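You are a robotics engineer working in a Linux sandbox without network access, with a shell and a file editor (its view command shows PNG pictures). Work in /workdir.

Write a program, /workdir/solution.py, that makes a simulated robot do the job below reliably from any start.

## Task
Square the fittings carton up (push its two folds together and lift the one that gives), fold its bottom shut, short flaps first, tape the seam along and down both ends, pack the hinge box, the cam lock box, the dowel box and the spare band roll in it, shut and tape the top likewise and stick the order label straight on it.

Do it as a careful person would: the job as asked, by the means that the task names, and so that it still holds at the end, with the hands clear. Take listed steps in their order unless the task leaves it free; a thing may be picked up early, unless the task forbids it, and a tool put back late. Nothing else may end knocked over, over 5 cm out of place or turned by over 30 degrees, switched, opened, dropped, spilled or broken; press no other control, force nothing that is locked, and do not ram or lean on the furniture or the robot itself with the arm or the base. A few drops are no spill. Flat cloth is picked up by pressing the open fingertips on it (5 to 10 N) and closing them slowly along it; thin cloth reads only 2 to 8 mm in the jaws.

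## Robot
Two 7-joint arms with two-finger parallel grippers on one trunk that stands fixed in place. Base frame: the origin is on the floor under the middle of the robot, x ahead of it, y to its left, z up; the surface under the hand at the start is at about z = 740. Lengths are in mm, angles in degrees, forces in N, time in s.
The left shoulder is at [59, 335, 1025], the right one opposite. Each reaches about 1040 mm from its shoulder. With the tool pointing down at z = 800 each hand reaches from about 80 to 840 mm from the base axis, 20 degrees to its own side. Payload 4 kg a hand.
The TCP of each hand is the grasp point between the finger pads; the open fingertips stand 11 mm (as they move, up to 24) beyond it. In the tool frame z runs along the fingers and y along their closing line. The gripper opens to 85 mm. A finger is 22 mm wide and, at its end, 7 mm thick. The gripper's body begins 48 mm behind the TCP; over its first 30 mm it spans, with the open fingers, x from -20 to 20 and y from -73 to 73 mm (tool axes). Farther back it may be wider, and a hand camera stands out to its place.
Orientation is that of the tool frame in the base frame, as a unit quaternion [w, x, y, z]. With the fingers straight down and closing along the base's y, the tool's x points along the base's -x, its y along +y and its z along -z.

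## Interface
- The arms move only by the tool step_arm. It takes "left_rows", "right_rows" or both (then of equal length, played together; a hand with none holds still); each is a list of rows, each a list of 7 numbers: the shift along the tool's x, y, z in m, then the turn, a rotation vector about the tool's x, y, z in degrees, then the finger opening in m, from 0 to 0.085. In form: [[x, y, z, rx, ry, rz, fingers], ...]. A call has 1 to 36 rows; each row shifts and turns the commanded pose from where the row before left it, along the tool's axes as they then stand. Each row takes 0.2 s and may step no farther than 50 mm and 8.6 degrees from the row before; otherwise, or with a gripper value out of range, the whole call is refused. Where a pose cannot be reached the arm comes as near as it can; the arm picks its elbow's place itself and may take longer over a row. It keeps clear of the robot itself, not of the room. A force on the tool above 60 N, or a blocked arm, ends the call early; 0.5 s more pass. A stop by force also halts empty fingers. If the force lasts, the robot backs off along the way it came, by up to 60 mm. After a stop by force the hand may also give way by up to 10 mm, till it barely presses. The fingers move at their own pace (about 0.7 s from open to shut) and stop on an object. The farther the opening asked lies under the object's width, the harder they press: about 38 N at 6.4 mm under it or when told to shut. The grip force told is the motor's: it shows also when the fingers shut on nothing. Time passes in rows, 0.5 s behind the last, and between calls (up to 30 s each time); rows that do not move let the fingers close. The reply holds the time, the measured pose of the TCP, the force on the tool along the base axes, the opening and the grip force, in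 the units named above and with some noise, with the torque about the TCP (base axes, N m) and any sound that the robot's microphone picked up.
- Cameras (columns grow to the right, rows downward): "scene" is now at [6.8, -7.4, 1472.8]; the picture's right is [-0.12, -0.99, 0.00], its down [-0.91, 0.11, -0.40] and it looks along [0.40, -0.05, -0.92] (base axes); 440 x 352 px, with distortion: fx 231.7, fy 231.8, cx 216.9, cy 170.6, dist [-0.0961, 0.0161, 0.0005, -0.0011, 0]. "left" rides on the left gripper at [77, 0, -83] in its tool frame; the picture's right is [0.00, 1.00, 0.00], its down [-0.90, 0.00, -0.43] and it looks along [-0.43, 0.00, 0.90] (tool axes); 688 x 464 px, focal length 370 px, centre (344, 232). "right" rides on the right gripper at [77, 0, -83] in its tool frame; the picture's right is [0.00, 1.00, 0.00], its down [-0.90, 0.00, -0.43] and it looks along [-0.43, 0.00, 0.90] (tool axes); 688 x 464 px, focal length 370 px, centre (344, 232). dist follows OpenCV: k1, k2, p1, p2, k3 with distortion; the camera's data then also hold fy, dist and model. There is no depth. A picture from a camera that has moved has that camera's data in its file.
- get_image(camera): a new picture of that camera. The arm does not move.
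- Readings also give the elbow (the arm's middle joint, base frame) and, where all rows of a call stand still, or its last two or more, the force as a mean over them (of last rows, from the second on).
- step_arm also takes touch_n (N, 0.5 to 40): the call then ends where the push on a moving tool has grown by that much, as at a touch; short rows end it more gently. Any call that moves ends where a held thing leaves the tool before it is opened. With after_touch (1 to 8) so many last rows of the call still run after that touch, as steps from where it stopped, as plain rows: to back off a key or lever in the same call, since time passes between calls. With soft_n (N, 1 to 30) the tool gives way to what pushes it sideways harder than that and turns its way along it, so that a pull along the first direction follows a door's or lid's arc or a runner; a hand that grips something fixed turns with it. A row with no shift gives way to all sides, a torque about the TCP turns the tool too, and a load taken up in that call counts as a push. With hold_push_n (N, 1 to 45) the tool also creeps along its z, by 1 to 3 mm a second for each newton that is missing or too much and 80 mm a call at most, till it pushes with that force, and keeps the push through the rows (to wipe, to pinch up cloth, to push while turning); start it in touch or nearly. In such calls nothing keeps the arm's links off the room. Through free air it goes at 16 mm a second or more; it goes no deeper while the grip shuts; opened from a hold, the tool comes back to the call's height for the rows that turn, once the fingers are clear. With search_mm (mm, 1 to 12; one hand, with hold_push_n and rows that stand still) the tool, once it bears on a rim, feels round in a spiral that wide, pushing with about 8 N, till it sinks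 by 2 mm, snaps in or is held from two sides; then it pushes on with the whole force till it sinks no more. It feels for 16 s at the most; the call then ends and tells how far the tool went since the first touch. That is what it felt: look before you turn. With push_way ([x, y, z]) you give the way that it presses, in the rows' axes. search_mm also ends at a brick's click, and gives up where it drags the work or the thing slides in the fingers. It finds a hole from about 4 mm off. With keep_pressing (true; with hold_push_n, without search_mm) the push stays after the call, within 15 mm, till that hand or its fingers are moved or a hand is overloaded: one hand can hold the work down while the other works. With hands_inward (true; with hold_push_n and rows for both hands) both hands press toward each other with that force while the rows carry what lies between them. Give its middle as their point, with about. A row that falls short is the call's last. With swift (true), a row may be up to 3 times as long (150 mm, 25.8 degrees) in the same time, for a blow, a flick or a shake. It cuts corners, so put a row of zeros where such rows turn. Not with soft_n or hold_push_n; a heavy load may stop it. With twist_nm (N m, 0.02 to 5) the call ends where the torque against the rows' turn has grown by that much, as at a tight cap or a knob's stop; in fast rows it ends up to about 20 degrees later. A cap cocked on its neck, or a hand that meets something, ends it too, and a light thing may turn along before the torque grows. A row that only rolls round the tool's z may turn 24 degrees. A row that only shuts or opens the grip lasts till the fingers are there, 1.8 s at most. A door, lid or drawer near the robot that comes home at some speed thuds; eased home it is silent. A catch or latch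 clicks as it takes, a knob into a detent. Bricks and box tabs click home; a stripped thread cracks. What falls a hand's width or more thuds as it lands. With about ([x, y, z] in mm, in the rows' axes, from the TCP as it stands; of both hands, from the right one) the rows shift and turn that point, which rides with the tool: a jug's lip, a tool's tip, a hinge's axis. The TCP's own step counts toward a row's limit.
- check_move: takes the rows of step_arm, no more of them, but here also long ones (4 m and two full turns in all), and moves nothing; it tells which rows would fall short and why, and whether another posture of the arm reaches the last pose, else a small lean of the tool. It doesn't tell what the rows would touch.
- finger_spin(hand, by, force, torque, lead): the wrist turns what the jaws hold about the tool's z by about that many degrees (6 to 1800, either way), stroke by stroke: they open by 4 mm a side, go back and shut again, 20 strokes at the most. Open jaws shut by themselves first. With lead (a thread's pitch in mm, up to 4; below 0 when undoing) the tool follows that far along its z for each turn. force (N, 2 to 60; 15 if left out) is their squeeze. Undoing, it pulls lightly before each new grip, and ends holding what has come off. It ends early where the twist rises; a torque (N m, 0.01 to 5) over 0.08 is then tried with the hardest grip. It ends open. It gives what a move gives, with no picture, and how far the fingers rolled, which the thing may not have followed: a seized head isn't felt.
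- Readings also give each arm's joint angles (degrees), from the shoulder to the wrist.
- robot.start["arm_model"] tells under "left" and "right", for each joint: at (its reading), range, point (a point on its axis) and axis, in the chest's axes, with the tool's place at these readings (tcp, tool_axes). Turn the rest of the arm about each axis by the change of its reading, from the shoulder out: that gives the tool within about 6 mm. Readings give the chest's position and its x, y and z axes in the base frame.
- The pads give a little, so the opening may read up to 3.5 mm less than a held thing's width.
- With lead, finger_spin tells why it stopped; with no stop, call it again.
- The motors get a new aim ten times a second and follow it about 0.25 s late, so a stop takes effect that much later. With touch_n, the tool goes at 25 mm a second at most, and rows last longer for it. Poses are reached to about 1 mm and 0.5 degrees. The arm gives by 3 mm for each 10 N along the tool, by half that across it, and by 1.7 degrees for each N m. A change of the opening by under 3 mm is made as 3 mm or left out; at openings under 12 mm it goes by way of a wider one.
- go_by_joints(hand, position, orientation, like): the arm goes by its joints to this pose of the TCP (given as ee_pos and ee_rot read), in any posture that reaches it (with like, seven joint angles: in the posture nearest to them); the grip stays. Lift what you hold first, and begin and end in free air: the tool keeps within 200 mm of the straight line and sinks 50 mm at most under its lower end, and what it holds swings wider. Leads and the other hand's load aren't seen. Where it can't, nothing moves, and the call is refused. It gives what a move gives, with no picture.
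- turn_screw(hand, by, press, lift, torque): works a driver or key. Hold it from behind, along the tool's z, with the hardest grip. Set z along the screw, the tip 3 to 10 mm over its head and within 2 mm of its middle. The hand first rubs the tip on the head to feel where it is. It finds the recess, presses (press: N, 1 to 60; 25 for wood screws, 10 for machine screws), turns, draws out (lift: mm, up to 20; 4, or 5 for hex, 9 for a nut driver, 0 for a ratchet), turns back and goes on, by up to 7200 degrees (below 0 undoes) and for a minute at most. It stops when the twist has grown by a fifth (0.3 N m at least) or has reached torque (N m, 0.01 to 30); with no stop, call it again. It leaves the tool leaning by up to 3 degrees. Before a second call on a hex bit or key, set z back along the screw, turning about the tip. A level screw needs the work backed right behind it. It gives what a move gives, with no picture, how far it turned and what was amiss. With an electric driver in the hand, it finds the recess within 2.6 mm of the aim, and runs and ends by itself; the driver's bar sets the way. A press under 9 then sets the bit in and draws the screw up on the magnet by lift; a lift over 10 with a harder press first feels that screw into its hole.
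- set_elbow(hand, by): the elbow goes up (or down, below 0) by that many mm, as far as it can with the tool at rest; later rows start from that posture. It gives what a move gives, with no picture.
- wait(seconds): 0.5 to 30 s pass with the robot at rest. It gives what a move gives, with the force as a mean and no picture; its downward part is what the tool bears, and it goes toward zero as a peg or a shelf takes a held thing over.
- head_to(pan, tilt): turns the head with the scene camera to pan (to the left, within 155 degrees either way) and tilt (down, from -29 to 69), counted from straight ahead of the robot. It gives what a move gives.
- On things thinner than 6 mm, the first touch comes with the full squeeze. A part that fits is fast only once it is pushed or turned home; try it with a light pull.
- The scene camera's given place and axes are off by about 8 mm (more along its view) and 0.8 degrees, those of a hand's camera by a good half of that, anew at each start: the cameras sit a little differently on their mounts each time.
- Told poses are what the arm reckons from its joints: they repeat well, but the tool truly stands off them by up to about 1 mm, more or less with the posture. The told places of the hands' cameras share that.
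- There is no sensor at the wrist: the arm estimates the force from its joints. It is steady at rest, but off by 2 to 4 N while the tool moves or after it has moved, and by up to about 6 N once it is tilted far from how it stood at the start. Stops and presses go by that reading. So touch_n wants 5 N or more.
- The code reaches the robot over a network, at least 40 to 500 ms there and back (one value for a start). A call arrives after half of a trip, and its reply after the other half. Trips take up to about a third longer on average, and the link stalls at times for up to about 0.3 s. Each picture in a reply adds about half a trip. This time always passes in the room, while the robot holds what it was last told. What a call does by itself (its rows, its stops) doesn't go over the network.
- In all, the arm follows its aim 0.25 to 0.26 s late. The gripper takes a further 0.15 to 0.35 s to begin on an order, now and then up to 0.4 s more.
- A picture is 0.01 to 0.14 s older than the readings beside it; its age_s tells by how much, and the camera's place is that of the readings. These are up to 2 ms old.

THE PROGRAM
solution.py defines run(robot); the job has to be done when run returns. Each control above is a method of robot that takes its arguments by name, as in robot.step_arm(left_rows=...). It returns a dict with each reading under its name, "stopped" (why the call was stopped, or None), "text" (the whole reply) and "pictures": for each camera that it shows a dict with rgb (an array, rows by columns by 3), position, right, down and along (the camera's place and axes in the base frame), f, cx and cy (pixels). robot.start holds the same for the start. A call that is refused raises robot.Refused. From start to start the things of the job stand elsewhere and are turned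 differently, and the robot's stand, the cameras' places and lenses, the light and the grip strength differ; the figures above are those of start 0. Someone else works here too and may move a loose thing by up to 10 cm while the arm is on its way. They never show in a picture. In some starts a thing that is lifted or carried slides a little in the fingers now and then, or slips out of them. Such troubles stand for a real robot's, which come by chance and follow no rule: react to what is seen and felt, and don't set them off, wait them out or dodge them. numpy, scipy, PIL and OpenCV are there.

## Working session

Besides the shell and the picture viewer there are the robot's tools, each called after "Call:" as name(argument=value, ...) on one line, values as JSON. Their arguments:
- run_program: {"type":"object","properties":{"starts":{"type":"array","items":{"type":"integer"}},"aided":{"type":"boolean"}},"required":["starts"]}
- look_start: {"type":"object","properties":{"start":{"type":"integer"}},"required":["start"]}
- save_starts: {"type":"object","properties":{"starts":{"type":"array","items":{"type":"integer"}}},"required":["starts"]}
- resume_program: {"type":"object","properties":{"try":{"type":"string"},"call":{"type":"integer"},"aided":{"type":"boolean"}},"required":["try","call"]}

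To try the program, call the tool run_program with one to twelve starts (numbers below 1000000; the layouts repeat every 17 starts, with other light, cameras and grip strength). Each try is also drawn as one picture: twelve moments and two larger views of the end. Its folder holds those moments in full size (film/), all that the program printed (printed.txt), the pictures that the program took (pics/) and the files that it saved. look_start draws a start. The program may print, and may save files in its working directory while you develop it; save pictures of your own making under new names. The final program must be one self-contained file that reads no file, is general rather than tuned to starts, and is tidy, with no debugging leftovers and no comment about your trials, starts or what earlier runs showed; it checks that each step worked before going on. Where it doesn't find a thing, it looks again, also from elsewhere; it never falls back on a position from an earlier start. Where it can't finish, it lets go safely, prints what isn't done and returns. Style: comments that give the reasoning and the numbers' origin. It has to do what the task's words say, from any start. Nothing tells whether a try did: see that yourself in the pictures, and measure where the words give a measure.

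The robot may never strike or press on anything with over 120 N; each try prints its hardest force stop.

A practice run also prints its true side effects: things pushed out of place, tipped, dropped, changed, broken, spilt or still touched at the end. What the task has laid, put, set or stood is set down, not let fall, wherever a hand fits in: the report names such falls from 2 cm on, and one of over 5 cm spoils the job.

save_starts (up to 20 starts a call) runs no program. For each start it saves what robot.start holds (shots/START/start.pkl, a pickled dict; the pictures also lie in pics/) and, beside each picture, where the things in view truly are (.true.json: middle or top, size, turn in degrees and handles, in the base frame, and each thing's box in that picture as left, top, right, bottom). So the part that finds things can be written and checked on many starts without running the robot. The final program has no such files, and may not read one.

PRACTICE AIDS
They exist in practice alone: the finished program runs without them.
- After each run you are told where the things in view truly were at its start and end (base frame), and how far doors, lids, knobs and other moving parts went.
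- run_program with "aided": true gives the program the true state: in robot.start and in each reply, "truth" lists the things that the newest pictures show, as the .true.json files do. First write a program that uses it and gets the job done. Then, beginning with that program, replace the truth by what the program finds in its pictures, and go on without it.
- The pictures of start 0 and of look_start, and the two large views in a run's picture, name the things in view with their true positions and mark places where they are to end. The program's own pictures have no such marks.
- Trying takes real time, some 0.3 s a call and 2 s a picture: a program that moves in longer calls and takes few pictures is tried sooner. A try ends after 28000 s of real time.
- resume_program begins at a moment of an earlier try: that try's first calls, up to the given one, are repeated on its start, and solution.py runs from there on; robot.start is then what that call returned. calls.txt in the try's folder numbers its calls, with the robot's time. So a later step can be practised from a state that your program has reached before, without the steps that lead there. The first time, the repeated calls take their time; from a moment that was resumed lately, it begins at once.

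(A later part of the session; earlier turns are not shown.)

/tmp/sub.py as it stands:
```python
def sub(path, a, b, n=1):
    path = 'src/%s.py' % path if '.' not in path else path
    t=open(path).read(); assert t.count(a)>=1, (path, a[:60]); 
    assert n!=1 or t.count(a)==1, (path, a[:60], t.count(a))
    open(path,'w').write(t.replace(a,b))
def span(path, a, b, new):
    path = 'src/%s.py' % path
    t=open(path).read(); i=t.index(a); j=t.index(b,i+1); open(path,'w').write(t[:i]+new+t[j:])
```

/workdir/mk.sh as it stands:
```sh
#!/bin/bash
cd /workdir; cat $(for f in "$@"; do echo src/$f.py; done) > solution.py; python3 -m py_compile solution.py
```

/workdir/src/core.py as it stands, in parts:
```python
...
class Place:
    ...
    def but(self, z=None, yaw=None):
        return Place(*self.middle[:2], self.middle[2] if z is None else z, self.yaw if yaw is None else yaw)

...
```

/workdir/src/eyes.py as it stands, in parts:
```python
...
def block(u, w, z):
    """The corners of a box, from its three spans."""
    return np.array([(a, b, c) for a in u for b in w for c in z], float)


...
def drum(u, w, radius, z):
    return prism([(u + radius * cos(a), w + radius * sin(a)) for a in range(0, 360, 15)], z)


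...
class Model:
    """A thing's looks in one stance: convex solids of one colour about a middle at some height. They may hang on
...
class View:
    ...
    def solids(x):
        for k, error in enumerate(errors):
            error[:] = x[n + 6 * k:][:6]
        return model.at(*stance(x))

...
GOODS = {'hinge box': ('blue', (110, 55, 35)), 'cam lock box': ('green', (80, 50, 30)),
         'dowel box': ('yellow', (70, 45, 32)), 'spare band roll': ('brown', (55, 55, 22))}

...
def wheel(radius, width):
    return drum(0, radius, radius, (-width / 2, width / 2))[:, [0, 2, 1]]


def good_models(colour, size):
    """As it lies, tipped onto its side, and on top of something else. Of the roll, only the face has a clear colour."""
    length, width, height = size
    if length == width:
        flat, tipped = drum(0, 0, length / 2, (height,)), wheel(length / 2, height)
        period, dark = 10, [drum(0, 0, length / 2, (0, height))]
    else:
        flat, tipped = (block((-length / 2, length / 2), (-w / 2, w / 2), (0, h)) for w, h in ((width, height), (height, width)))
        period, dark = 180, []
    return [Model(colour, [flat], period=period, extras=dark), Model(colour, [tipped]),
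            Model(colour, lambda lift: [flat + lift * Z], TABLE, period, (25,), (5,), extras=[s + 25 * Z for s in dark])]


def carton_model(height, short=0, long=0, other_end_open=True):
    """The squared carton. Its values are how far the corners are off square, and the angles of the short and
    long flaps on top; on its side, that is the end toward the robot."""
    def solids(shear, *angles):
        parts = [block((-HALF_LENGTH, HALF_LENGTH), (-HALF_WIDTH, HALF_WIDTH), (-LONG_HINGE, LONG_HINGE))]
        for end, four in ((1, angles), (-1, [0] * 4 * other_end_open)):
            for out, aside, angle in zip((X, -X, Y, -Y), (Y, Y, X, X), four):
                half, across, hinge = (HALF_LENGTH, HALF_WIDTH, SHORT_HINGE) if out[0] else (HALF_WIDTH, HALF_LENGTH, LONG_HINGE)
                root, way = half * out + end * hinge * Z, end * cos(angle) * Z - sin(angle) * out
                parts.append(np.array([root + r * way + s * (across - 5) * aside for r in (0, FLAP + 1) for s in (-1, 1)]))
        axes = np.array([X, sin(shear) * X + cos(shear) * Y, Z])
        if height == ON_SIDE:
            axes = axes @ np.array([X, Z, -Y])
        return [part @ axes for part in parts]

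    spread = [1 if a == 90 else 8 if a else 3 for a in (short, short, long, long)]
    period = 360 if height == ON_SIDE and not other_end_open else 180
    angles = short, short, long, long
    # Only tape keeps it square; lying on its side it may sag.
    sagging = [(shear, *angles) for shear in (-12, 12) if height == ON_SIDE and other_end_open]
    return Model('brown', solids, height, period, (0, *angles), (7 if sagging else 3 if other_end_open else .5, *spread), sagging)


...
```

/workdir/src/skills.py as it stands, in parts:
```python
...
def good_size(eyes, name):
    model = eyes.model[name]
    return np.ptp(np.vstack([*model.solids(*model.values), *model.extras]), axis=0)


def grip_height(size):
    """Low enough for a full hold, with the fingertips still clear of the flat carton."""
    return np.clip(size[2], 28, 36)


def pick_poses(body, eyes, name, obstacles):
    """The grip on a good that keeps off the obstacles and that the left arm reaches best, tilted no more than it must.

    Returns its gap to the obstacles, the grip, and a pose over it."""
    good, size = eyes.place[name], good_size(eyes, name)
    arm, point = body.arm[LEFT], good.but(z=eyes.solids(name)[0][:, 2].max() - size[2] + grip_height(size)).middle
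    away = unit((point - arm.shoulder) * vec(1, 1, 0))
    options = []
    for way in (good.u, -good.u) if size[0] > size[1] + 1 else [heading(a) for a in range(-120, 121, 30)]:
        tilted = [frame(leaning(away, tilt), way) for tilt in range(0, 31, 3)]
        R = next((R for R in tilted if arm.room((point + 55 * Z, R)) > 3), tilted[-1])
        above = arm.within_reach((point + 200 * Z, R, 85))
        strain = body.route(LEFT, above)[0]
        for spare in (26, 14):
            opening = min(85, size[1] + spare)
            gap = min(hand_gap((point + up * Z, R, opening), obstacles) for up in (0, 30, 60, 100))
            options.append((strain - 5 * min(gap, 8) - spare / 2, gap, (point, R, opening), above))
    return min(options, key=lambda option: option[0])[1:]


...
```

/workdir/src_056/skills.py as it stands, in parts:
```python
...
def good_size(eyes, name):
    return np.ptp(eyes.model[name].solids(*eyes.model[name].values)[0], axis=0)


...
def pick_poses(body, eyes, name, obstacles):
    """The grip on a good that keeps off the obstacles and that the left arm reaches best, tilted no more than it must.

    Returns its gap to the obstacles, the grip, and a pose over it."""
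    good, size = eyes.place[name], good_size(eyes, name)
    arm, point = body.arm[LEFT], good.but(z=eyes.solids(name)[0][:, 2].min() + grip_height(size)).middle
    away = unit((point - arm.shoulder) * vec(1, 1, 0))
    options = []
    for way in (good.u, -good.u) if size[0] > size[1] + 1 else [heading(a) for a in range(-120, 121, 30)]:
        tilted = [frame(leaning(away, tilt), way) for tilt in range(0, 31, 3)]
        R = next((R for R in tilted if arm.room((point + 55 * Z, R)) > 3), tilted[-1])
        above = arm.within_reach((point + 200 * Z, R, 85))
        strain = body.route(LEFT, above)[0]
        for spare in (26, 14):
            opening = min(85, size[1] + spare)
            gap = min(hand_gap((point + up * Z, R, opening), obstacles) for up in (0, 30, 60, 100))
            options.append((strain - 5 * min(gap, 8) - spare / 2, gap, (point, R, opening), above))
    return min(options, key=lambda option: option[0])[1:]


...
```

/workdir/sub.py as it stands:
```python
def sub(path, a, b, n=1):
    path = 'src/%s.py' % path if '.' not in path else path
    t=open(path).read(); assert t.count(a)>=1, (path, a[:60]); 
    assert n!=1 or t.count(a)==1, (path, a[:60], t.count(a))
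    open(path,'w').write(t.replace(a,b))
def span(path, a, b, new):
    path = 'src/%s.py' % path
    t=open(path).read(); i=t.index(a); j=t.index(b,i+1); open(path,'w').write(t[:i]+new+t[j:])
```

```bash
cd /workdir && cat > ed.py <<'EOF'
from sub import *
span('eyes', 'def good_models(', 'def carton_model(', '''def good_models(colour, size):
    """As it lies, tipped onto its side, and on top of something else."""
    length, width, height = size
    if length == width:
        flat, tipped, period = drum(0, 0, length / 2, (0, height)), wheel(length / 2, height), 10
    else:
        flat, tipped = (block((-length / 2, length / 2), (-w / 2, w / 2), (0, h)) for w, h in ((width, height), (height, width)))
        period = 180
    return [Model(colour, [flat], period=period), Model(colour, [tipped]),
            Model(colour, lambda lift: [flat + lift * Z], period=period, values=(25,), spread=(5,))]


''')
sub('eyes', "(55, 55, 22)", "(58, 58, 22)")
sub('skills', '''    model = eyes.model[name]
    return np.ptp(np.vstack([*model.solids(*model.values), *model.extras]), axis=0)''', '''    return np.ptp(eyes.model[name].solids(*eyes.model[name].values)[0], axis=0)''')
sub('skills', '''good.but(z=eyes.solids(name)[0][:, 2].max() - size[2] + grip_height(size)).middle''', '''good.but(z=eyes.solids(name)[0][:, 2].min() + grip_height(size)).middle''')
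EOF
python3 ed.py; ./mk.sh core eyes skills job dbg; python3 fake.py 2>&1 | tail -25 | cut -c1-200
```

```text
0 a(490,40) s(502,140|-15) spa(355,412,0) dow(367,316,0) cam(451,424,0) hin(571,412,0) t1217 j27 n418 cpu26 :: 10.park:8 l miss q57 33; 10.settle:412 l miss q57 39
1 a(618,180) s(594,180|-15) dow(471,636,0) cam(471,540,0) D(0,89,-57) t1138 j23 n387 cpu21 :: 
2 a(634,140) s(622,160|-15) spa(511,572,0) hin(547,416,0) t1121 j22 n380 cpu20 :: 
3 a(603,40) s(567,160|-20) hin(636,476,0) D(75,15,15) t1127 j30 n382 cpu20 :: 
4 a(630,140) s(630,140|-15) dow(567,632,0) t1081 j19 n362 cpu19 :: 
5 a(603,80) s(567,160|-15) cam(432,484,0) dow(540,484,0) t1152 j26 n392 cpu20 :: 
6 a(639,120) s(591,160|-20) dow(504,576,0) cam(588,504,0) D(-15,45,-5) t1131 j19 n382 cpu20 :: 
7 a(637,120) s(601,120|-25) dow(514,552,0) t1117 j25 n375 cpu20 :: 
8 a(630,120) s(594,180|-15) dow(471,484,0) hin(495,388,0) cam(579,484,0) spa(639,388,0) D(75,135,-8) t1196 j24 n411 cpu25 :: 
9 a(634,140) s(622,160|-15)  t1060 j21 n353 cpu18 :: 
10 a(589,80) s(589,160|-20) cam(478,360,0) t1130 j26 n383 cpu21 :: 
11 a(637,120) s(601,120|-25) dow(514,408,0) t1093 j24 n364 cpu20 :: 
12 a(578,40) s(530,160|-15) cam(419,372,0) hin(635,468,0) t1174 j33 n405 cpu26 :: 
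13 a(634,120) s(598,120|-25) hin(547,524,0) t1105 j25 n371 cpu21 :: 
14 a(629,100) s(617,160|-15) cam(458,368,0) dow(446,548,0) D(45,90,-6) t1155 j26 n392 cpu23 :: 
15 a(618,120) s(618,140|-20) spa(507,428,0) cam(603,440,0) hin(723,428,0) dow(783,332,90) D(75,135,-3) t1189 j19 n410 cpu24 :: 10.park:8 l miss q57 13; 10.settle:412 l miss q57 23
16 a(617,80) s(569,180|-15) hin(554,544,0) cam(530,400,0) t1157 j30 n396 cpu21 :: 
```

```bash
cd /workdir && rm -rf src_058 && cp -r src src_058 && rm -rf runs/057_* && df -h /workdir | tail -1
```

```text
/dev/vda        252G  1.9G   80G   3% /
```

Call:
run_program(starts=[17,18,20,21,22,23,24,25,33,32], aided=true)

```text
start 17: the program ran to its end; ended at 1695 s after 717 calls; force stops 0; side effects: none; picture: runs/058_start17/film.png
truly, at the start (base frame, mm): fittings carton middle [473.0, 12.0, 742.0], turned -90.0 degrees; hinge box middle [522.0, 175.0, 757.0], turned -174.0 degrees; fittings carton inside top [431.0, 11.0, 818.0], turned -90.0 degrees; cam lock box middle [489.0, 298.0, 755.0], turned -155.0 degrees; dowel box middle [366.0, 214.0, 756.0], turned -96.0 degrees; spare band roll middle [653.0, 152.0, 751.0], turned -107.0 degrees; order label middle [491.0, -499.0, 815.0], turned -77.0 degrees; red tape gun middle [502.0, -309.0, 769.0], turned 0.0 degrees; fittings carton back wall middle [474.0, -138.0, 751.0], turned to 178.0 degrees (shut 90.0, open 0.0); fittings carton back top flap middle [561.0, -137.0, 751.0], turned to 0.0 degrees (shut 90.0, open 0.0); fittings carton back bottom flap middle [388.0, -139.0, 751.0], turned to 0.0 degrees (shut 90.0, open 0.0); fittings carton front top flap middle [560.0, 12.0, 742.0], turned to 0.0 degrees (shut 90.0, open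 0.0); fittings carton left wall middle [473.0, 47.0, 748.0], turned to 2.0 degrees (shut 90.0, open 0.0); order label dispenser middle [541.0, -488.0, 777.0], turned -77.0 degrees; fittings carton front bottom flap middle [387.0, 11.0, 742.0], turned to 0.0 degrees (shut 90.0, open 0.0); fittings carton left top flap middle [556.0, 47.0, 748.0], turned to 0.0 degrees (shut 90.0, open 0.0)
truly, at the end (base frame, mm): fittings carton middle [535.0, 234.0, 790.0], turned -15.0 degrees; order label middle [529.0, 202.0, 840.0], turned -106.0 degrees; fittings carton front top flap middle [525.0, 197.0, 838.0], turned to 90.3 degrees (shut 90.0, open 0.0); fittings carton left top flap middle [445.0, 179.0, 834.0], turned to 90.0 degrees (shut 90.0, open 0.0); fittings carton back top flap middle [508.0, 122.0, 838.0], turned to 90.2 degrees (shut 90.0, open 0.0); order label dispenser middle [541.0, -488.0, 777.0], turned -77.0 degrees; red tape gun middle [510.0, -321.0, 769.0], turned -6.0 degrees; fittings carton left wall middle [408.0, 188.0, 790.0], turned to 88.8 degrees (shut 90.0, open 0.0); fittings carton right wall middle [624.0, 130.0, 790.0], turned to 88.8 degrees (shut 90.0, open 0.0); fittings carton back wall middle [498.0, 85.0, 790.0], turned to 91.2 degrees (shut 90.0, open 0.0)
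truly, parts that move: fittings carton back wall turns from 90 (shut) to 0 (open) degrees: 178 at the start, 45 to 178 on the way, 91.2 at the end; fittings carton back top flap turns from 90 (shut) to 0 (open) degrees: 0 at the start, -0.9 to 90.6 on the way, 90.2 at the end; fittings carton back bottom flap turns from 90 (shut) to 0 (open) degrees: 0 at the start, 0 to 90.3 on the way, 90 at the end; fittings carton front top flap turns from 90 (shut) to 0 (open) degrees: 0 at the start, -0.6 to 90.3 on the way, 90.3 at the end; fittings carton left wall turns from 90 (shut) to 0 (open) degrees: 2 at the start, 2 to 135 on the way, 88.8 at the end; fittings carton front bottom flap turns from 90 (shut) to 0 (open) degrees: 0 at the start, 0 to 90.6 on the way, 90 at the end; fittings carton left top flap turns from 90 (shut) to 0 (open) degrees: 0 at the start, 0 to 127.3 on the way, 90 at the end; fittings carton left bottom flap turns from 90 (shut) to 0 (open) degrees: 0 at the start, 0 to 125.3 on the way, 89.7 at the end
Trying to square the carton up: the dowel box slipped out of the fingers.
Trying to square the carton up: something is in the way.
Trying to pack it and fold the short top flaps: the hinge box slipped out of the fingers.
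Trying to tape the top: the tape gun has slid in the fingers.
The carton is packed, taped and labelled.

start 18: the program ran to its end; ended at 1720 s after 641 calls; force stops 0; side effects: none; picture: runs/058_start18/film.png
truly, at the start (base frame, mm): fittings carton middle [520.0, 139.0, 742.0], turned -33.0 degrees; hinge box middle [747.0, 512.0, 757.0], turned 147.0 degrees; fittings carton inside top [497.0, 104.0, 818.0], turned -33.0 degrees; cam lock box middle [571.0, 311.0, 755.0], turned 144.0 degrees; dowel box middle [563.0, 412.0, 756.0], turned -104.0 degrees; spare band roll middle [613.0, 569.0, 751.0], turned 129.0 degrees; order label middle [489.0, -318.0, 815.0], turned -114.0 degrees; red tape gun middle [557.0, -135.0, 769.0], turned 7.0 degrees; fittings carton front bottom flap middle [473.0, 66.0, 742.0], turned to 0.0 degrees (shut 90.0, open 0.0); fittings carton back bottom flap middle [599.0, -15.0, 751.0], turned to 0.0 degrees (shut 90.0, open 0.0); fittings carton left bottom flap middle [446.0, 89.0, 748.0], turned to 0.0 degrees (shut 90.0, open 0.0); fittings carton left wall middle [490.0, 158.0, 748.0], turned to 2.0 degrees (shut 90.0, open 0.0); fittings carton back wall middle [646.0, 58.0, 751.0], turned to 178.0 degrees (shut 90.0, open 0.0); order label dispenser middle [535.0, -339.0, 777.0], turned -114.0 degrees; fittings carton left top flap middle [535.0, 227.0, 748.0], turned to 0.0 degrees (shut 90.0, open 0.0); fittings carton front top flap middle [567.0, 211.0, 742.0], turned to 0.0 degrees (shut 90.0, open 0.0)
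truly, at the end (base frame, mm): fittings carton middle [612.0, 254.0, 790.0], turned -15.0 degrees; order label middle [606.0, 221.0, 840.0], turned -105.0 degrees; order label dispenser middle [534.0, -339.0, 777.0], turned -114.0 degrees; fittings carton left top flap middle [521.0, 198.0, 834.0], turned to 90.0 degrees (shut 90.0, open 0.0); fittings carton front top flap middle [602.0, 217.0, 838.0], turned to 90.3 degrees (shut 90.0, open 0.0); fittings carton left wall middle [484.0, 208.0, 790.0], turned to 89.9 degrees (shut 90.0, open 0.0); fittings carton back top flap middle [583.0, 142.0, 838.0], turned to 90.2 degrees (shut 90.0, open 0.0); red tape gun middle [617.0, -91.0, 769.0], turned -142.0 degrees; fittings carton back wall middle [573.0, 105.0, 790.0], turned to 90.1 degrees (shut 90.0, open 0.0)
truly, parts that move: fittings carton front bottom flap turns from 90 (shut) to 0 (open) degrees: 0 at the start, 0 to 90.6 on the way, 90 at the end; fittings carton back bottom flap turns from 90 (shut) to 0 (open) degrees: 0 at the start, 0 to 90.3 on the way, 90 at the end; fittings carton left bottom flap turns from 90 (shut) to 0 (open) degrees: 0 at the start, 0 to 123.2 on the way, 89.7 at the end; fittings carton left wall turns from 90 (shut) to 0 (open) degrees: 2 at the start, 2 to 135 on the way, 89.9 at the end; fittings carton back wall turns from 90 (shut) to 0 (open) degrees: 178 at the start, 45 to 178 on the way, 90.1 at the end; fittings carton left top flap turns from 90 (shut) to 0 (open) degrees: 0 at the start, 0 to 127.7 on the way, 90 at the end; fittings carton front top flap turns from 90 (shut) to 0 (open) degrees: 0 at the start, -0.4 to 90.3 on the way, 90.3 at the end; fittings carton back top flap turns from 90 (shut) to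 0 (open) degrees: 0 at the start, -0.6 to 90.6 on the way, 90.2 at the end
Trying to tape the bottom: the handle of the tape gun is not in the fingers.
Trying to pack it and fold the short top flaps: the spare band roll is not in the fingers.
Trying to pack it and fold the short top flaps: the spare band roll slipped out of the fingers.
Trying to tape the top: the tape gun slipped out of the fingers.
The carton is packed, taped and labelled.

start 20: the program ran to its end; ended at 1348 s after 563 calls; force stops 0; side effects: none; picture: runs/058_start20/film.png
truly, at the start (base frame, mm): fittings carton middle [543.0, 95.0, 742.0], turned -115.0 degrees; hinge box middle [621.0, 279.0, 757.0], turned -155.0 degrees; fittings carton inside top [505.0, 112.0, 818.0], turned -115.0 degrees; cam lock box middle [577.0, 385.0, 755.0], turned 93.0 degrees; dowel box middle [428.0, 321.0, 756.0], turned -18.0 degrees; spare band roll middle [471.0, 446.0, 751.0], turned -24.0 degrees; order label middle [439.0, -446.0, 815.0], turned -92.0 degrees; fittings carton back top flap middle [559.0, -78.0, 751.0], turned to 0.0 degrees (shut 90.0, open 0.0); fittings carton back wall middle [480.0, -42.0, 751.0], turned to 178.0 degrees (shut 90.0, open 0.0); red tape gun middle [568.0, -270.0, 769.0], turned 15.0 degrees; fittings carton back bottom flap middle [402.0, -6.0, 751.0], turned to 0.0 degrees (shut 90.0, open 0.0); fittings carton front top flap middle [621.0, 59.0, 742.0], turned to 0.0 degrees (shut 90.0, open 0.0); fittings carton left top flap middle [632.0, 92.0, 748.0], turned to 0.0 degrees (shut 90.0, open 0.0); fittings carton left wall middle [557.0, 127.0, 748.0], turned to 2.0 degrees (shut 90.0, open 0.0); fittings carton front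 bottom flap middle [464.0, 131.0, 742.0], turned to 0.0 degrees (shut 90.0, open 0.0); fittings carton left bottom flap middle [483.0, 161.0, 748.0], turned to 0.0 degrees (shut 90.0, open 0.0)
truly, at the end (base frame, mm): fittings carton middle [549.0, 234.0, 790.0], turned -15.0 degrees; order label middle [543.0, 201.0, 840.0], turned -107.0 degrees; fittings carton front top flap middle [539.0, 197.0, 838.0], turned to 90.3 degrees (shut 90.0, open 0.0); fittings carton left top flap middle [459.0, 180.0, 834.0], turned to 90.0 degrees (shut 90.0, open 0.0); order label dispenser middle [489.0, -448.0, 777.0], turned -92.0 degrees; fittings carton back top flap middle [521.0, 122.0, 838.0], turned to 90.2 degrees (shut 90.0, open 0.0); fittings carton left wall middle [422.0, 189.0, 790.0], turned to 89.1 degrees (shut 90.0, open 0.0); red tape gun middle [571.0, -269.0, 769.0], turned 14.0 degrees; fittings carton back wall middle [511.0, 85.0, 790.0], turned to 90.9 degrees (shut 90.0, open 0.0)
truly, parts that move: fittings carton back top flap turns from 90 (shut) to 0 (open) degrees: 0 at the start, -0.2 to 90.6 on the way, 90.2 at the end; fittings carton back wall turns from 90 (shut) to 0 (open) degrees: 178 at the start, 45 to 178 on the way, 90.9 at the end; fittings carton back bottom flap turns from 90 (shut) to 0 (open) degrees: 0 at the start, 0 to 90.3 on the way, 90 at the end; fittings carton front top flap turns from 90 (shut) to 0 (open) degrees: 0 at the start, -0.5 to 90.3 on the way, 90.3 at the end; fittings carton left top flap turns from 90 (shut) to 0 (open) degrees: 0 at the start, 0 to 127.7 on the way, 90 at the end; fittings carton left wall turns from 90 (shut) to 0 (open) degrees: 2 at the start, 2 to 135 on the way, 89.1 at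 the end; fittings carton front bottom flap turns from 90 (shut) to 0 (open) degrees: 0 at the start, -0.1 to 90.6 on the way, 90 at the end; fittings carton left bottom flap turns from 90 (shut) to 0 (open) degrees: 0 at the start, 0 to 128.3 on the way, 89.7 at the end
The carton is packed, taped and labelled.

start 21: the program ran to its end; ended at 1232 s after 497 calls; force stops 0; side effects: none; picture: runs/058_start21/film.png
truly, at the start (base frame, mm): fittings carton middle [629.0, 211.0, 742.0], turned -83.0 degrees; hinge box middle [844.0, 366.0, 757.0], turned -37.0 degrees; fittings carton inside top [587.0, 206.0, 818.0], turned -83.0 degrees; cam lock box middle [747.0, 531.0, 755.0], turned 127.0 degrees; dowel box middle [624.0, 387.0, 756.0], turned -2.0 degrees; spare band roll middle [651.0, 558.0, 751.0], turned 14.0 degrees; order label middle [643.0, -290.0, 815.0], turned -121.0 degrees; fittings carton back bottom flap middle [561.0, 52.0, 751.0], turned to 0.0 degrees (shut 90.0, open 0.0); fittings carton right bottom flap middle [569.0, 18.0, 744.0], turned to -0.0 degrees (shut 90.0, open 0.0); fittings carton back wall middle [647.0, 62.0, 751.0], turned to 178.0 degrees (shut 90.0, open 0.0); fittings carton front bottom flap middle [544.0, 201.0, 742.0], turned to 0.0 degrees (shut 90.0, open 0.0); fittings carton left bottom flap middle [543.0, 236.0, 748.0], turned to 0.0 degrees (shut 90.0, open 0.0); fittings carton left wall middle [625.0, 246.0, 748.0], turned to 2.0 degrees (shut 90.0, open 0.0); fittings carton left top flap middle [707.0, 256.0, 748.0], turned to 0.0 degrees (shut 90.0, open 0.0)
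truly, at the end (base frame, mm): fittings carton middle [653.0, 213.0, 790.0], turned -15.0 degrees; order label middle [646.0, 180.0, 840.0], turned -105.0 degrees; fittings carton left top flap middle [562.0, 157.0, 834.0], turned to 90.0 degrees (shut 90.0, open 0.0); order label dispenser middle [686.0, -316.0, 777.0], turned -121.0 degrees; fittings carton front top flap middle [643.0, 176.0, 838.0], turned to 90.3 degrees (shut 90.0, open 0.0); fittings carton left wall middle [525.0, 166.0, 790.0], turned to 90.1 degrees (shut 90.0, open 0.0); fittings carton back top flap middle [623.0, 101.0, 838.0], turned to 90.2 degrees (shut 90.0, open 0.0); red tape gun middle [708.0, -132.0, 769.0], turned -5.0 degrees
truly, parts that move: fittings carton back bottom flap turns from 90 (shut) to 0 (open) degrees: 0 at the start, 0 to 90.3 on the way, 90 at the end; fittings carton right bottom flap turns from 90 (shut) to 0 (open) degrees: -0 at the start, -0 to 130.3 on the way, 89.7 at the end; fittings carton back wall turns from 90 (shut) to 0 (open) degrees: 178 at the start, 45 to 178 on the way, 89.9 at the end; fittings carton front bottom flap turns from 90 (shut) to 0 (open) degrees: 0 at the start, 0 to 90.6 on the way, 90 at the end; fittings carton left bottom flap turns from 90 (shut) to 0 (open) degrees: 0 at the start, 0 to 123.6 on the way, 89.7 at the end; fittings carton left wall turns from 90 (shut) to 0 (open) degrees: 2 at the start, 2 to 135 on the way, 90.1 at the end; fittings carton left top flap turns from 90 (shut) to 0 (open) degrees: 0 at the start, 0 to 125.1 on the way, 90 at the end; fittings carton front top flap turns from 90 (shut) to 0 (open) degrees: 0 at the start, -1.8 to 90.3 on the way, 90.3 at the end
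The carton is packed, taped and labelled.

start 22: the program ran to its end; ended at 1434 s after 561 calls; force stops 0; side effects: none; picture: runs/058_start22/film.png
truly, at the start (base frame, mm): fittings carton middle [515.0, 65.0, 742.0], turned -90.0 degrees; hinge box middle [670.0, 341.0, 757.0], turned -20.0 degrees; fittings carton inside top [473.0, 65.0, 818.0], turned -90.0 degrees; cam lock box middle [541.0, 293.0, 755.0], turned 177.0 degrees; dowel box middle [457.0, 289.0, 756.0], turned 104.0 degrees; spare band roll middle [473.0, 387.0, 751.0], turned -56.0 degrees; order label middle [552.0, -450.0, 815.0], turned -90.0 degrees; fittings carton back wall middle [515.0, -85.0, 751.0], turned to 178.0 degrees (shut 90.0, open 0.0); fittings carton back top flap middle [601.0, -85.0, 751.0], turned to 0.0 degrees (shut 90.0, open 0.0); fittings carton back bottom flap middle [429.0, -85.0, 751.0], turned to 0.0 degrees (shut 90.0, open 0.0); red tape gun middle [538.0, -295.0, 769.0], turned 0.0 degrees; fittings carton front top flap middle [601.0, 65.0, 742.0], turned to 0.0 degrees (shut 90.0, open 0.0); fittings carton front bottom flap middle [429.0, 65.0, 742.0], turned to 0.0 degrees (shut 90.0, open 0.0); fittings carton left wall middle [515.0, 100.0, 748.0], turned to 2.0 degrees (shut 90.0, open 0.0); fittings carton left top flap middle [597.0, 100.0, 748.0], turned to 0.0 degrees (shut 90.0, open 0.0); fittings carton left bottom flap middle [433.0, 100.0, 748.0], turned to 0.0 degrees (shut 90.0, open 0.0)
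truly, at the end (base frame, mm): fittings carton middle [556.0, 254.0, 790.0], turned -10.0 degrees; order label middle [552.0, 220.0, 840.0], turned -101.0 degrees; fittings carton front top flap middle [549.0, 216.0, 838.0], turned to 90.3 degrees (shut 90.0, open 0.0); fittings carton left top flap middle [471.0, 192.0, 834.0], turned to 90.0 degrees (shut 90.0, open 0.0); fittings carton back top flap middle [537.0, 140.0, 838.0], turned to 90.2 degrees (shut 90.0, open 0.0); fittings carton left wall middle [433.0, 198.0, 790.0], turned to 89.1 degrees (shut 90.0, open 0.0); order label dispenser middle [602.0, -450.0, 777.0], turned -90.0 degrees; red tape gun middle [539.0, -293.0, 769.0], turned 0.0 degrees; fittings carton left bottom flap middle [471.0, 192.0, 745.0], turned to 89.7 degrees (shut 90.0, open 0.0); fittings carton back wall middle [530.0, 102.0, 790.0], turned to 90.9 degrees (shut 90.0, open 0.0)
truly, parts that move: fittings carton back wall turns from 90 (shut) to 0 (open) degrees: 178 at the start, 45 to 178 on the way, 90.9 at the end; fittings carton back top flap turns from 90 (shut) to 0 (open) degrees: 0 at the start, -1.1 to 90.6 on the way, 90.2 at the end; fittings carton back bottom flap turns from 90 (shut) to 0 (open) degrees: 0 at the start, 0 to 90.3 on the way, 90 at the end; fittings carton front top flap turns from 90 (shut) to 0 (open) degrees: 0 at the start, -1.5 to 90.3 on the way, 90.3 at the end; fittings carton front bottom flap turns from 90 (shut) to 0 (open) degrees: 0 at the start, 0 to 90.6 on the way, 90 at the end; fittings carton left wall turns from 90 (shut) to 0 (open) degrees: 2 at the start, 2 to 135 on the way, 89.1 at the end; fittings carton left top flap turns from 90 (shut) to 0 (open) degrees: 0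 at the start, 0 to 127.6 on the way, 90 at the end; fittings carton left bottom flap turns from 90 (shut) to 0 (open) degrees: 0 at the start, 0 to 126.7 on the way, 89.7 at the end
Trying to pack it and fold the short top flaps: the hinge box slipped out of the fingers.
The carton is packed, taped and labelled.

start 23: the program ran to its end; ended at 1336 s after 522 calls; force stops 0; side effects: none; picture: runs/058_start23/film.png
truly, at the start (base frame, mm): fittings carton middle [622.0, 161.0, 742.0], turned -85.0 degrees; hinge box middle [733.0, 573.0, 757.0], turned -28.0 degrees; fittings carton inside top [580.0, 158.0, 818.0], turned -85.0 degrees; cam lock box middle [801.0, 186.0, 755.0], turned 51.0 degrees; dowel box middle [619.0, 356.0, 756.0], turned -68.0 degrees; spare band roll middle [515.0, 408.0, 751.0], turned 169.0 degrees; order label middle [542.0, -347.0, 815.0], turned -100.0 degrees; red tape gun middle [610.0, -174.0, 769.0], turned 5.0 degrees; fittings carton back bottom flap middle [549.0, 5.0, 751.0], turned to 0.0 degrees (shut 90.0, open 0.0); fittings carton back wall middle [635.0, 12.0, 751.0], turned to 178.0 degrees (shut 90.0, open 0.0); fittings carton back top flap middle [721.0, 19.0, 751.0], turned to 0.0 degrees (shut 90.0, open 0.0); fittings carton left bottom flap middle [537.0, 189.0, 748.0], turned to 0.0 degrees (shut 90.0, open 0.0); order label dispenser middle [592.0, -355.0, 777.0], turned -100.0 degrees; fittings carton left wall middle [619.0, 196.0, 748.0], turned to 2.0 degrees (shut 90.0, open 0.0); fittings carton front bottom flap middle [536.0, 154.0, 742.0], turned to 0.0 degrees (shut 90.0, open 0.0); fittings carton left top flap middle [702.0, 203.0, 748.0], turned to 0.0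 degrees (shut 90.0, open 0.0)
truly, at the end (base frame, mm): fittings carton middle [614.0, 254.0, 790.0], turned -15.0 degrees; order label middle [607.0, 222.0, 840.0], turned -106.0 degrees; fittings carton left top flap middle [523.0, 199.0, 834.0], turned to 90.0 degrees (shut 90.0, open 0.0); fittings carton front top flap middle [604.0, 217.0, 838.0], turned to 90.3 degrees (shut 90.0, open 0.0); order label dispenser middle [592.0, -355.0, 777.0], turned -100.0 degrees; fittings carton left wall middle [486.0, 209.0, 790.0], turned to 89.9 degrees (shut 90.0, open 0.0); fittings carton back top flap middle [584.0, 142.0, 838.0], turned to 90.2 degrees (shut 90.0, open 0.0); red tape gun middle [610.0, -173.0, 769.0], turned 5.0 degrees; fittings carton back wall middle [574.0, 106.0, 790.0], turned to 90.1 degrees (shut 90.0, open 0.0)
truly, parts that move: fittings carton back bottom flap turns from 90 (shut) to 0 (open) degrees: 0 at the start, 0 to 90.3 on the way, 90 at the end; fittings carton back wall turns from 90 (shut) to 0 (open) degrees: 178 at the start, 45 to 178 on the way, 90.1 at the end; fittings carton back top flap turns from 90 (shut) to 0 (open) degrees: 0 at the start, -0.5 to 90.6 on the way, 90.2 at the end; fittings carton left bottom flap turns from 90 (shut) to 0 (open) degrees: 0 at the start, 0 to 123.7 on the way, 89.7 at the end; fittings carton left wall turns from 90 (shut) to 0 (open) degrees: 2 at the start, 2 to 135 on the way, 89.9 at the end; fittings carton front bottom flap turns from 90 (shut) to 0 (open) degrees: 0 at the start, 0 to 90.6 on the way, 90 at the end; fittings carton left top flap turns from 90 (shut) to 0 (open) degrees: 0 at the start, 0 to 127.9 on the way, 90 at the end; fittings carton front top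 flap turns from 90 (shut) to 0 (open) degrees: 0 at the start, -1.2 to 90.3 on the way, 90.3 at the end
The carton is packed, taped and labelled.

start 24: the program ran to its end; ended at 1374 s after 562 calls; force stops 0; side effects: none; picture: runs/058_start24/film.png
truly, at the start (base frame, mm): fittings carton middle [572.0, 152.0, 742.0], turned -93.0 degrees; hinge box middle [675.0, 403.0, 757.0], turned -143.0 degrees; fittings carton inside top [530.0, 154.0, 818.0], turned -93.0 degrees; cam lock box middle [534.0, 429.0, 755.0], turned 67.0 degrees; dowel box middle [538.0, 318.0, 756.0], turned 161.0 degrees; spare band roll middle [861.0, 281.0, 751.0], turned 56.0 degrees; order label middle [546.0, -393.0, 815.0], turned -82.0 degrees; fittings carton back bottom flap middle [478.0, 7.0, 751.0], turned to 0.0 degrees (shut 90.0, open 0.0); fittings carton back wall middle [564.0, 2.0, 751.0], turned to 178.0 degrees (shut 90.0, open 0.0); fittings carton left bottom flap middle [492.0, 192.0, 748.0], turned to 0.0 degrees (shut 90.0, open 0.0); fittings carton front bottom flap middle [486.0, 157.0, 742.0], turned to 0.0 degrees (shut 90.0, open 0.0); fittings carton left wall middle [574.0, 187.0, 748.0], turned to 2.0 degrees (shut 90.0, open 0.0); fittings carton left top flap middle [656.0, 183.0, 748.0], turned to 0.0 degrees (shut 90.0, open 0.0); fittings carton back top flap middle [650.0, -2.0, 751.0], turned to 0.0 degrees (shut 90.0, open 0.0); fittings carton front top flap middle [658.0, 147.0, 742.0], turned to 0.0 degrees (shut 90.0, open 0.0)
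truly, at the end (base frame, mm): fittings carton middle [627.0, 255.0, 790.0], turned -15.0 degrees; order label middle [621.0, 223.0, 840.0], turned -106.0 degrees; fittings carton left top flap middle [536.0, 200.0, 834.0], turned to 90.0 degrees (shut 90.0, open 0.0); fittings carton front top flap middle [617.0, 218.0, 838.0], turned to 90.3 degrees (shut 90.0, open 0.0); order label dispenser middle [596.0, -386.0, 777.0], turned -82.0 degrees; fittings carton left wall middle [499.0, 210.0, 790.0], turned to 89.8 degrees (shut 90.0, open 0.0); fittings carton back top flap middle [597.0, 143.0, 838.0], turned to 90.2 degrees (shut 90.0, open 0.0); red tape gun middle [620.0, -244.0, 769.0], turned 0.0 degrees; fittings carton back wall middle [587.0, 106.0, 790.0], turned to 90.2 degrees (shut 90.0, open 0.0)
truly, parts that move: fittings carton back bottom flap turns from 90 (shut) to 0 (open) degrees: 0 at the start, 0 to 90.3 on the way, 90 at the end; fittings carton back wall turns from 90 (shut) to 0 (open) degrees: 178 at the start, 45 to 178 on the way, 90.2 at the end; fittings carton left bottom flap turns from 90 (shut) to 0 (open) degrees: 0 at the start, 0 to 125.7 on the way, 89.7 at the end; fittings carton front bottom flap turns from 90 (shut) to 0 (open) degrees: 0 at the start, 0 to 90.6 on the way, 90 at the end; fittings carton left wall turns from 90 (shut) to 0 (open) degrees: 2 at the start, 2 to 135 on the way, 89.8 at the end; fittings carton left top flap turns from 90 (shut) to 0 (open) degrees: 0 at the start, 0 to 129 on the way, 90 at the end; fittings carton back top flap turns from 90 (shut) to 0 (open) degrees: 0 at the start, -0.8 to 90.6 on the way, 90.2 at the end; fittings carton front top flap turns from 90 (shut) to 0 (open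) degrees: 0 at the start, -0.9 to 90.3 on the way, 90.3 at the end
Trying to pack it and fold the short top flaps: the spare band roll is not in the fingers.
Trying to pack it and fold the short top flaps: the spare band roll is not in the fingers.
The carton is packed, taped and labelled.

start 25: the program ran to its end; ended at 1520 s after 583 calls; force stops 0; side effects: none; picture: runs/058_start25/film.png
truly, at the start (base frame, mm): fittings carton middle [502.0, 29.0, 742.0], turned -82.0 degrees; hinge box middle [740.0, 222.0, 757.0], turned 64.0 degrees; fittings carton inside top [460.0, 23.0, 818.0], turned -82.0 degrees; cam lock box middle [708.0, 51.0, 755.0], turned 13.0 degrees; dowel box middle [589.0, 316.0, 756.0], turned -89.0 degrees; spare band roll middle [452.0, 199.0, 751.0], turned 42.0 degrees; order label middle [568.0, -467.0, 815.0], turned -111.0 degrees; red tape gun middle [590.0, -280.0, 769.0], turned 2.0 degrees; fittings carton back wall middle [522.0, -120.0, 751.0], turned to 178.0 degrees (shut 90.0, open 0.0); fittings carton back bottom flap middle [437.0, -132.0, 751.0], turned to 0.0 degrees (shut 90.0, open 0.0); fittings carton back top flap middle [608.0, -108.0, 751.0], turned to 0.0 degrees (shut 90.0, open 0.0); fittings carton left wall middle [497.0, 63.0, 748.0], turned to 2.0 degrees (shut 90.0, open 0.0); fittings carton left top flap middle [579.0, 74.0, 748.0], turned to 0.0 degrees (shut 90.0, open 0.0); fittings carton front bottom flap middle [417.0, 17.0, 742.0], turned to 0.0 degrees (shut 90.0, open 0.0); fittings carton left bottom flap middle [416.0, 52.0, 748.0], turned to 0.0 degrees (shut 90.0, open 0.0); order label dispenser middle [615.0, -486.0, 777.0], turned -111.0 degrees
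truly, at the end (base frame, mm): fittings carton middle [614.0, 254.0, 790.0], turned -15.0 degrees; order label middle [606.0, 220.0, 840.0], turned -106.0 degrees; fittings carton left top flap middle [522.0, 198.0, 834.0], turned to 90.0 degrees (shut 90.0, open 0.0); fittings carton front top flap middle [604.0, 217.0, 838.0], turned to 90.3 degrees (shut 90.0, open 0.0); fittings carton left wall middle [485.0, 208.0, 790.0], turned to 90.3 degrees (shut 90.0, open 0.0); fittings carton back top flap middle [583.0, 142.0, 838.0], turned to 90.2 degrees (shut 90.0, open 0.0); order label dispenser middle [615.0, -486.0, 777.0], turned -111.0 degrees; red tape gun middle [598.0, -246.0, 769.0], turned -55.0 degrees; fittings carton back wall middle [574.0, 105.0, 790.0], turned to 89.7 degrees (shut 90.0, open 0.0)
truly, parts that move: fittings carton back wall turns from 90 (shut) to 0 (open) degrees: 178 at the start, 45 to 178 on the way, 89.7 at the end; fittings carton back bottom flap turns from 90 (shut) to 0 (open) degrees: 0 at the start, 0 to 90.3 on the way, 90 at the end; fittings carton back top flap turns from 90 (shut) to 0 (open) degrees: 0 at the start, -0.9 to 90.6 on the way, 90.2 at the end; fittings carton left wall turns from 90 (shut) to 0 (open) degrees: 2 at the start, 2 to 135 on the way, 90.3 at the end; fittings carton left top flap turns from 90 (shut) to 0 (open) degrees: 0 at the start, 0 to 124.8 on the way, 90 at the end; fittings carton front bottom flap turns from 90 (shut) to 0 (open) degrees: 0 at the start, 0 to 90.6 on the way, 90 at the end; fittings carton left bottom flap turns from 90 (shut) to 0 (open) degrees: 0 at the start, 0 to 126 on the way, 89.7 at the end; fittings carton front top flap turns from 90 (shut) to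 0 (open) degrees: 0 at the start, -0.9 to 90.3 on the way, 90.3 at the end
Trying to pack it and fold the short top flaps: the spare band roll slipped out of the fingers.
The carton is packed, taped and labelled.

start 33: the program ran to its end; ended at 1617 s after 619 calls; force stops 0; side effects: none; picture: runs/058_start33/film.png
truly, at the start (base frame, mm): fittings carton middle [468.0, 90.0, 742.0], turned -96.0 degrees; hinge box middle [650.0, 325.0, 757.0], turned 80.0 degrees; fittings carton inside top [427.0, 95.0, 818.0], turned -96.0 degrees; cam lock box middle [494.0, 353.0, 755.0], turned -93.0 degrees; dowel box middle [401.0, 311.0, 756.0], turned -26.0 degrees; spare band roll middle [453.0, 476.0, 751.0], turned 177.0 degrees; order label middle [472.0, -420.0, 815.0], turned -97.0 degrees; fittings carton back bottom flap middle [367.0, -50.0, 751.0], turned to 0.0 degrees (shut 90.0, open 0.0); fittings carton back wall middle [453.0, -59.0, 751.0], turned to 178.0 degrees (shut 90.0, open 0.0); fittings carton front bottom flap middle [383.0, 99.0, 742.0], turned to 0.0 degrees (shut 90.0, open 0.0); fittings carton left bottom flap middle [390.0, 134.0, 748.0], turned to 0.0 degrees (shut 90.0, open 0.0); fittings carton left wall middle [472.0, 125.0, 748.0], turned to 2.0 degrees (shut 90.0, open 0.0); fittings carton back top flap middle [539.0, -68.0, 751.0], turned to 0.0 degrees (shut 90.0, open 0.0); fittings carton front top flap middle [554.0, 82.0, 742.0], turned to 0.0 degrees (shut 90.0, open 0.0); fittings carton left top flap middle [554.0, 117.0, 748.0], turned to 0.0 degrees (shut 90.0, open 0.0); red tape gun middle [539.0, -265.0, 769.0], turned -6.0 degrees
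truly, at the end (base frame, mm): fittings carton middle [585.0, 211.0, 790.0], turned -20.0 degrees; order label middle [575.0, 179.0, 840.0], turned -111.0 degrees; order label dispenser middle [522.0, -427.0, 777.0], turned -97.0 degrees; fittings carton front top flap middle [572.0, 176.0, 838.0], turned to 90.3 degrees (shut 90.0, open 0.0); fittings carton left top flap middle [489.0, 164.0, 834.0], turned to 90.0 degrees (shut 90.0, open 0.0); red tape gun middle [540.0, -265.0, 769.0], turned -6.0 degrees; fittings carton left wall middle [453.0, 178.0, 790.0], turned to 90.2 degrees (shut 90.0, open 0.0); fittings carton back top flap middle [544.0, 103.0, 838.0], turned to 90.2 degrees (shut 90.0, open 0.0); fittings carton back wall middle [531.0, 67.0, 790.0], turned to 89.8 degrees (shut 90.0, open 0.0)
truly, parts that move: fittings carton back bottom flap turns from 90 (shut) to 0 (open) degrees: 0 at the start, 0 to 90.3 on the way, 90 at the end; fittings carton back wall turns from 90 (shut) to 0 (open) degrees: 178 at the start, 45 to 178 on the way, 89.8 at the end; fittings carton front bottom flap turns from 90 (shut) to 0 (open) degrees: 0 at the start, 0 to 90.6 on the way, 90 at the end; fittings carton left bottom flap turns from 90 (shut) to 0 (open) degrees: 0 at the start, 0 to 124.8 on the way, 89.7 at the end; fittings carton left wall turns from 90 (shut) to 0 (open) degrees: 2 at the start, 2 to 135 on the way, 90.2 at the end; fittings carton back top flap turns from 90 (shut) to 0 (open) degrees: 0 at the start, -0.9 to 90.6 on the way, 90.2 at the end; fittings carton front top flap turns from 90 (shut) to 0 (open) degrees: 0 at the start, -0.9 to 90.3 on the way, 90.3 at the end; fittings carton left top flap turns from 90 (shut)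 to 0 (open) degrees: 0 at the start, 0 to 127.3 on the way, 90 at the end
Trying to pack it and fold the short top flaps: the spare band roll slipped out of the fingers.
Trying to pack it and fold the short top flaps: the spare band roll is not in the fingers.
Trying to pack it and fold the short top flaps: the spare band roll slipped out of the fingers.
Trying to tape the top: the tape gun slipped out of the fingers.
The carton is packed, taped and labelled.

start 32: the program ran to its end; ended at 1386 s after 565 calls; force stops 0; side effects: pk band was dropped, not set down; picture: runs/058_start32/film.png
truly, at the start (base frame, mm): fittings carton middle [528.0, 55.0, 742.0], turned -87.0 degrees; hinge box middle [788.0, 189.0, 757.0], turned 3.0 degrees; fittings carton inside top [485.0, 53.0, 818.0], turned -87.0 degrees; cam lock box middle [637.0, 233.0, 755.0], turned -61.0 degrees; dowel box middle [769.0, 91.0, 756.0], turned -174.0 degrees; spare band roll middle [527.0, 336.0, 751.0], turned 178.0 degrees; order label middle [555.0, -514.0, 815.0], turned -71.0 degrees; fittings carton back wall middle [535.0, -95.0, 751.0], turned to 178.0 degrees (shut 90.0, open 0.0); fittings carton back bottom flap middle [449.0, -99.0, 751.0], turned to 0.0 degrees (shut 90.0, open 0.0); fittings carton back top flap middle [621.0, -90.0, 751.0], turned to 0.0 degrees (shut 90.0, open 0.0); red tape gun middle [652.0, -331.0, 769.0], turned 1.0 degrees; fittings carton left wall middle [526.0, 90.0, 748.0], turned to 2.0 degrees (shut 90.0, open 0.0); fittings carton left bottom flap middle [443.0, 86.0, 748.0], turned to 0.0 degrees (shut 90.0, open 0.0); fittings carton left top flap middle [608.0, 94.0, 748.0], turned to 0.0 degrees (shut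 90.0, open 0.0); fittings carton front bottom flap middle [441.0, 51.0, 742.0], turned to 0.0 degrees (shut 90.0, open 0.0); fittings carton front top flap middle [614.0, 60.0, 742.0], turned to 0.0 degrees (shut 90.0, open 0.0)
truly, at the end (base frame, mm): fittings carton middle [636.0, 211.0, 790.0], turned -20.0 degrees; spare band roll middle [921.0, 167.0, 767.0], turned -165.0 degrees; order label middle [626.0, 181.0, 840.0], turned -111.0 degrees; fittings carton left top flap middle [540.0, 164.0, 834.0], turned to 90.0 degrees (shut 90.0, open 0.0); fittings carton front top flap middle [623.0, 175.0, 838.0], turned to 90.3 degrees (shut 90.0, open 0.0); fittings carton left wall middle [504.0, 177.0, 790.0], turned to 90.7 degrees (shut 90.0, open 0.0); order label dispenser middle [603.0, -498.0, 777.0], turned -71.0 degrees; fittings carton back top flap middle [595.0, 103.0, 838.0], turned to 90.2 degrees (shut 90.0, open 0.0); red tape gun middle [653.0, -331.0, 769.0], turned 1.0 degrees; fittings carton back wall middle [582.0, 67.0, 790.0], turned to 89.3 degrees (shut 90.0, open 0.0)
truly, parts that move: fittings carton back wall turns from 90 (shut) to 0 (open) degrees: 178 at the start, 45 to 178 on the way, 89.3 at the end; fittings carton back bottom flap turns from 90 (shut) to 0 (open) degrees: 0 at the start, 0 to 90.3 on the way, 90 at the end; fittings carton back top flap turns from 90 (shut) to 0 (open) degrees: 0 at the start, -0.3 to 90.6 on the way, 90.2 at the end; fittings carton left wall turns from 90 (shut) to 0 (open) degrees: 2 at the start, 2 to 135 on the way, 90.7 at the end; fittings carton left bottom flap turns from 90 (shut) to 0 (open) degrees: 0 at the start, 0 to 128.7 on the way, 89.7 at the end; fittings carton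 left top flap turns from 90 (shut) to 0 (open) degrees: 0 at the start, 0 to 127.6 on the way, 90 at the end; fittings carton front bottom flap turns from 90 (shut) to 0 (open) degrees: 0 at the start, 0 to 90.5 on the way, 90 at the end; fittings carton front top flap turns from 90 (shut) to 0 (open) degrees: 0 at the start, -1.2 to 90.3 on the way, 90.3 at the end
Trying to pack it and fold the short top flaps: the spare band roll is not in the fingers.
Not done: the spare band roll was dropped and not found again.
```

```bash
cd /workdir; for s in 18 24 25 33 32; do echo "== $s"; grep -B4 "Trying.*band roll" runs/058_start$s/log.txt | sed 's/|.*T[ .0-9]*//; s/#.*//; s/ cpu.*//' | cut -c1-150; done
```

```text
== 18
  see spare  0.7 l sh [69 70 21 12 14 38 33 0 0] [611 571 740] y-26.5   moved [-1 1] -5 err [-2 2] 24.5
394 take_good:1721  l[612 572 768] e[0 1 0] F[-1 1 -1] g85/0 
395 take_good:1723  l[612 572 768] e[0 2 0] F[-1 1 -1] g54/0 
396 take_good:1724  
!! Trying to pack it and fold the short top flaps: the spare band roll is not in the fingers.
--
412 take_good:1723  l[640 519 768] e[0 0 0] F[-0 2 -2] g56/16 
413 take_good:1724  
414 take_good:1727  l[639 518 989] e[0 -0 1] F[-2 1 -1] g56/17 
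415 put_good:1805 SLIPPED stopped in row 4 (left hand): the held thing left the tool; the commanded pose is now the measured one
!! Trying to pack it and fold the short top flaps: the spare band roll slipped out of the fingers.
== 24
  see spare  0.7 l sh [67 73 18 17 20 28 17 0 0] [863 284 740] y-24.9   moved [0 0] -83 err [2 3] -80.9
344 take_good:1721  l[863 284 767] e[1 1 -1] F[0 0 -1] g85/0 
345 take_good:1723  l[865 283 771] e[2 0 3] F[-1 1 4] g56/2 
346 take_good:1724  
!! Trying to pack it and fold the short top flaps: the spare band roll is not in the fingers.
--
  see spare  0.7 l sh [71 75 17 15 14 18 14 0 0] [872 284 740] y29.4   moved [-1 -0] -1 err [-0 3] -28.6
362 take_good:1721  l[873 284 768] e[1 0 -0] F[-0 0 1] g85/0 
363 take_good:1723  l[873 284 768] e[1 0 0] F[0 0 2] g56/3 
364 take_good:1724  
!! Trying to pack it and fold the short top flaps: the spare band roll is not in the fingers.
== 25
392 take_good:1721  l[653 390 768] e[-0 0 0] F[-1 -1 0] g85/0 
393 take_good:1723  l[653 390 768] e[-0 0 0] F[-1 -1 0] g56/18 
394 take_good:1724  
395 take_good:1727 SLIPPED stopped in row 7 (left hand): the held thing left the tool; the commanded pose is now the measured one
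!! Trying to pack it and fold the short top flaps: the spare band roll slipped out of the fingers.
== 33
345 take_good:1723  l[453 476 768] e[0 -0 0] F[1 -0 1] g56/18 
346 take_good:1724  
347 take_good:1727  l[454 476 988] e[1 -0 0] F[2 1 -0] g56/18 
348 put_good:1805 SLIPPED stopped in row 8 (left hand): the held thing left the tool; the commanded pose is now the measured one
!! Trying to pack it and fold the short top flaps: the spare band roll slipped out of the fingers.
--
  see spare  0.6 l sh [70 65 16 17 25 37 18 0 0] [471 353 740] y-0.1   moved [1 0] 2 err [-2 -0] -57.1
364 take_good:1721  l[469 352 767] e[-1 -1 -1] F[0 -0 2] g85/0 
365 take_good:1723  l[469 352 768] e[-1 -1 -0] F[0 0 2] g55/2 
366 take_good:1724  
!! Trying to pack it and fold the short top flaps: the spare band roll is not in the fingers.
--
380 take_good:1721  l[762 546 768] e[1 -0 0] F[-1 0 1] g85/0 
381 take_good:1723  l[762 546 768] e[1 -0 0] F[-0 0 1] g57/18 
382 take_good:1724  
383 take_good:1727 SLIPPED stopped in row 5 (left hand): the held thing left the tool; the commanded pose is now the measured one
!! Trying to pack it and fold the short top flaps: the spare band roll slipped out of the fingers.
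== 32
  see spare  0.7 l sh [72] [527 337 740] y10.9   moved [-0 -0] 5 err [0 1] 12.9
366 take_good:1721  l[527 337 768] e[-0 -0 -0] F[0 0 1] g85/0 
367 take_good:1723  l[527 337 768] e[-0 0 -0] F[0 0 1] g55/3 
368 take_good:1724  
!! Trying to pack it and fold the short top flaps: the spare band roll is not in the fingers.
```

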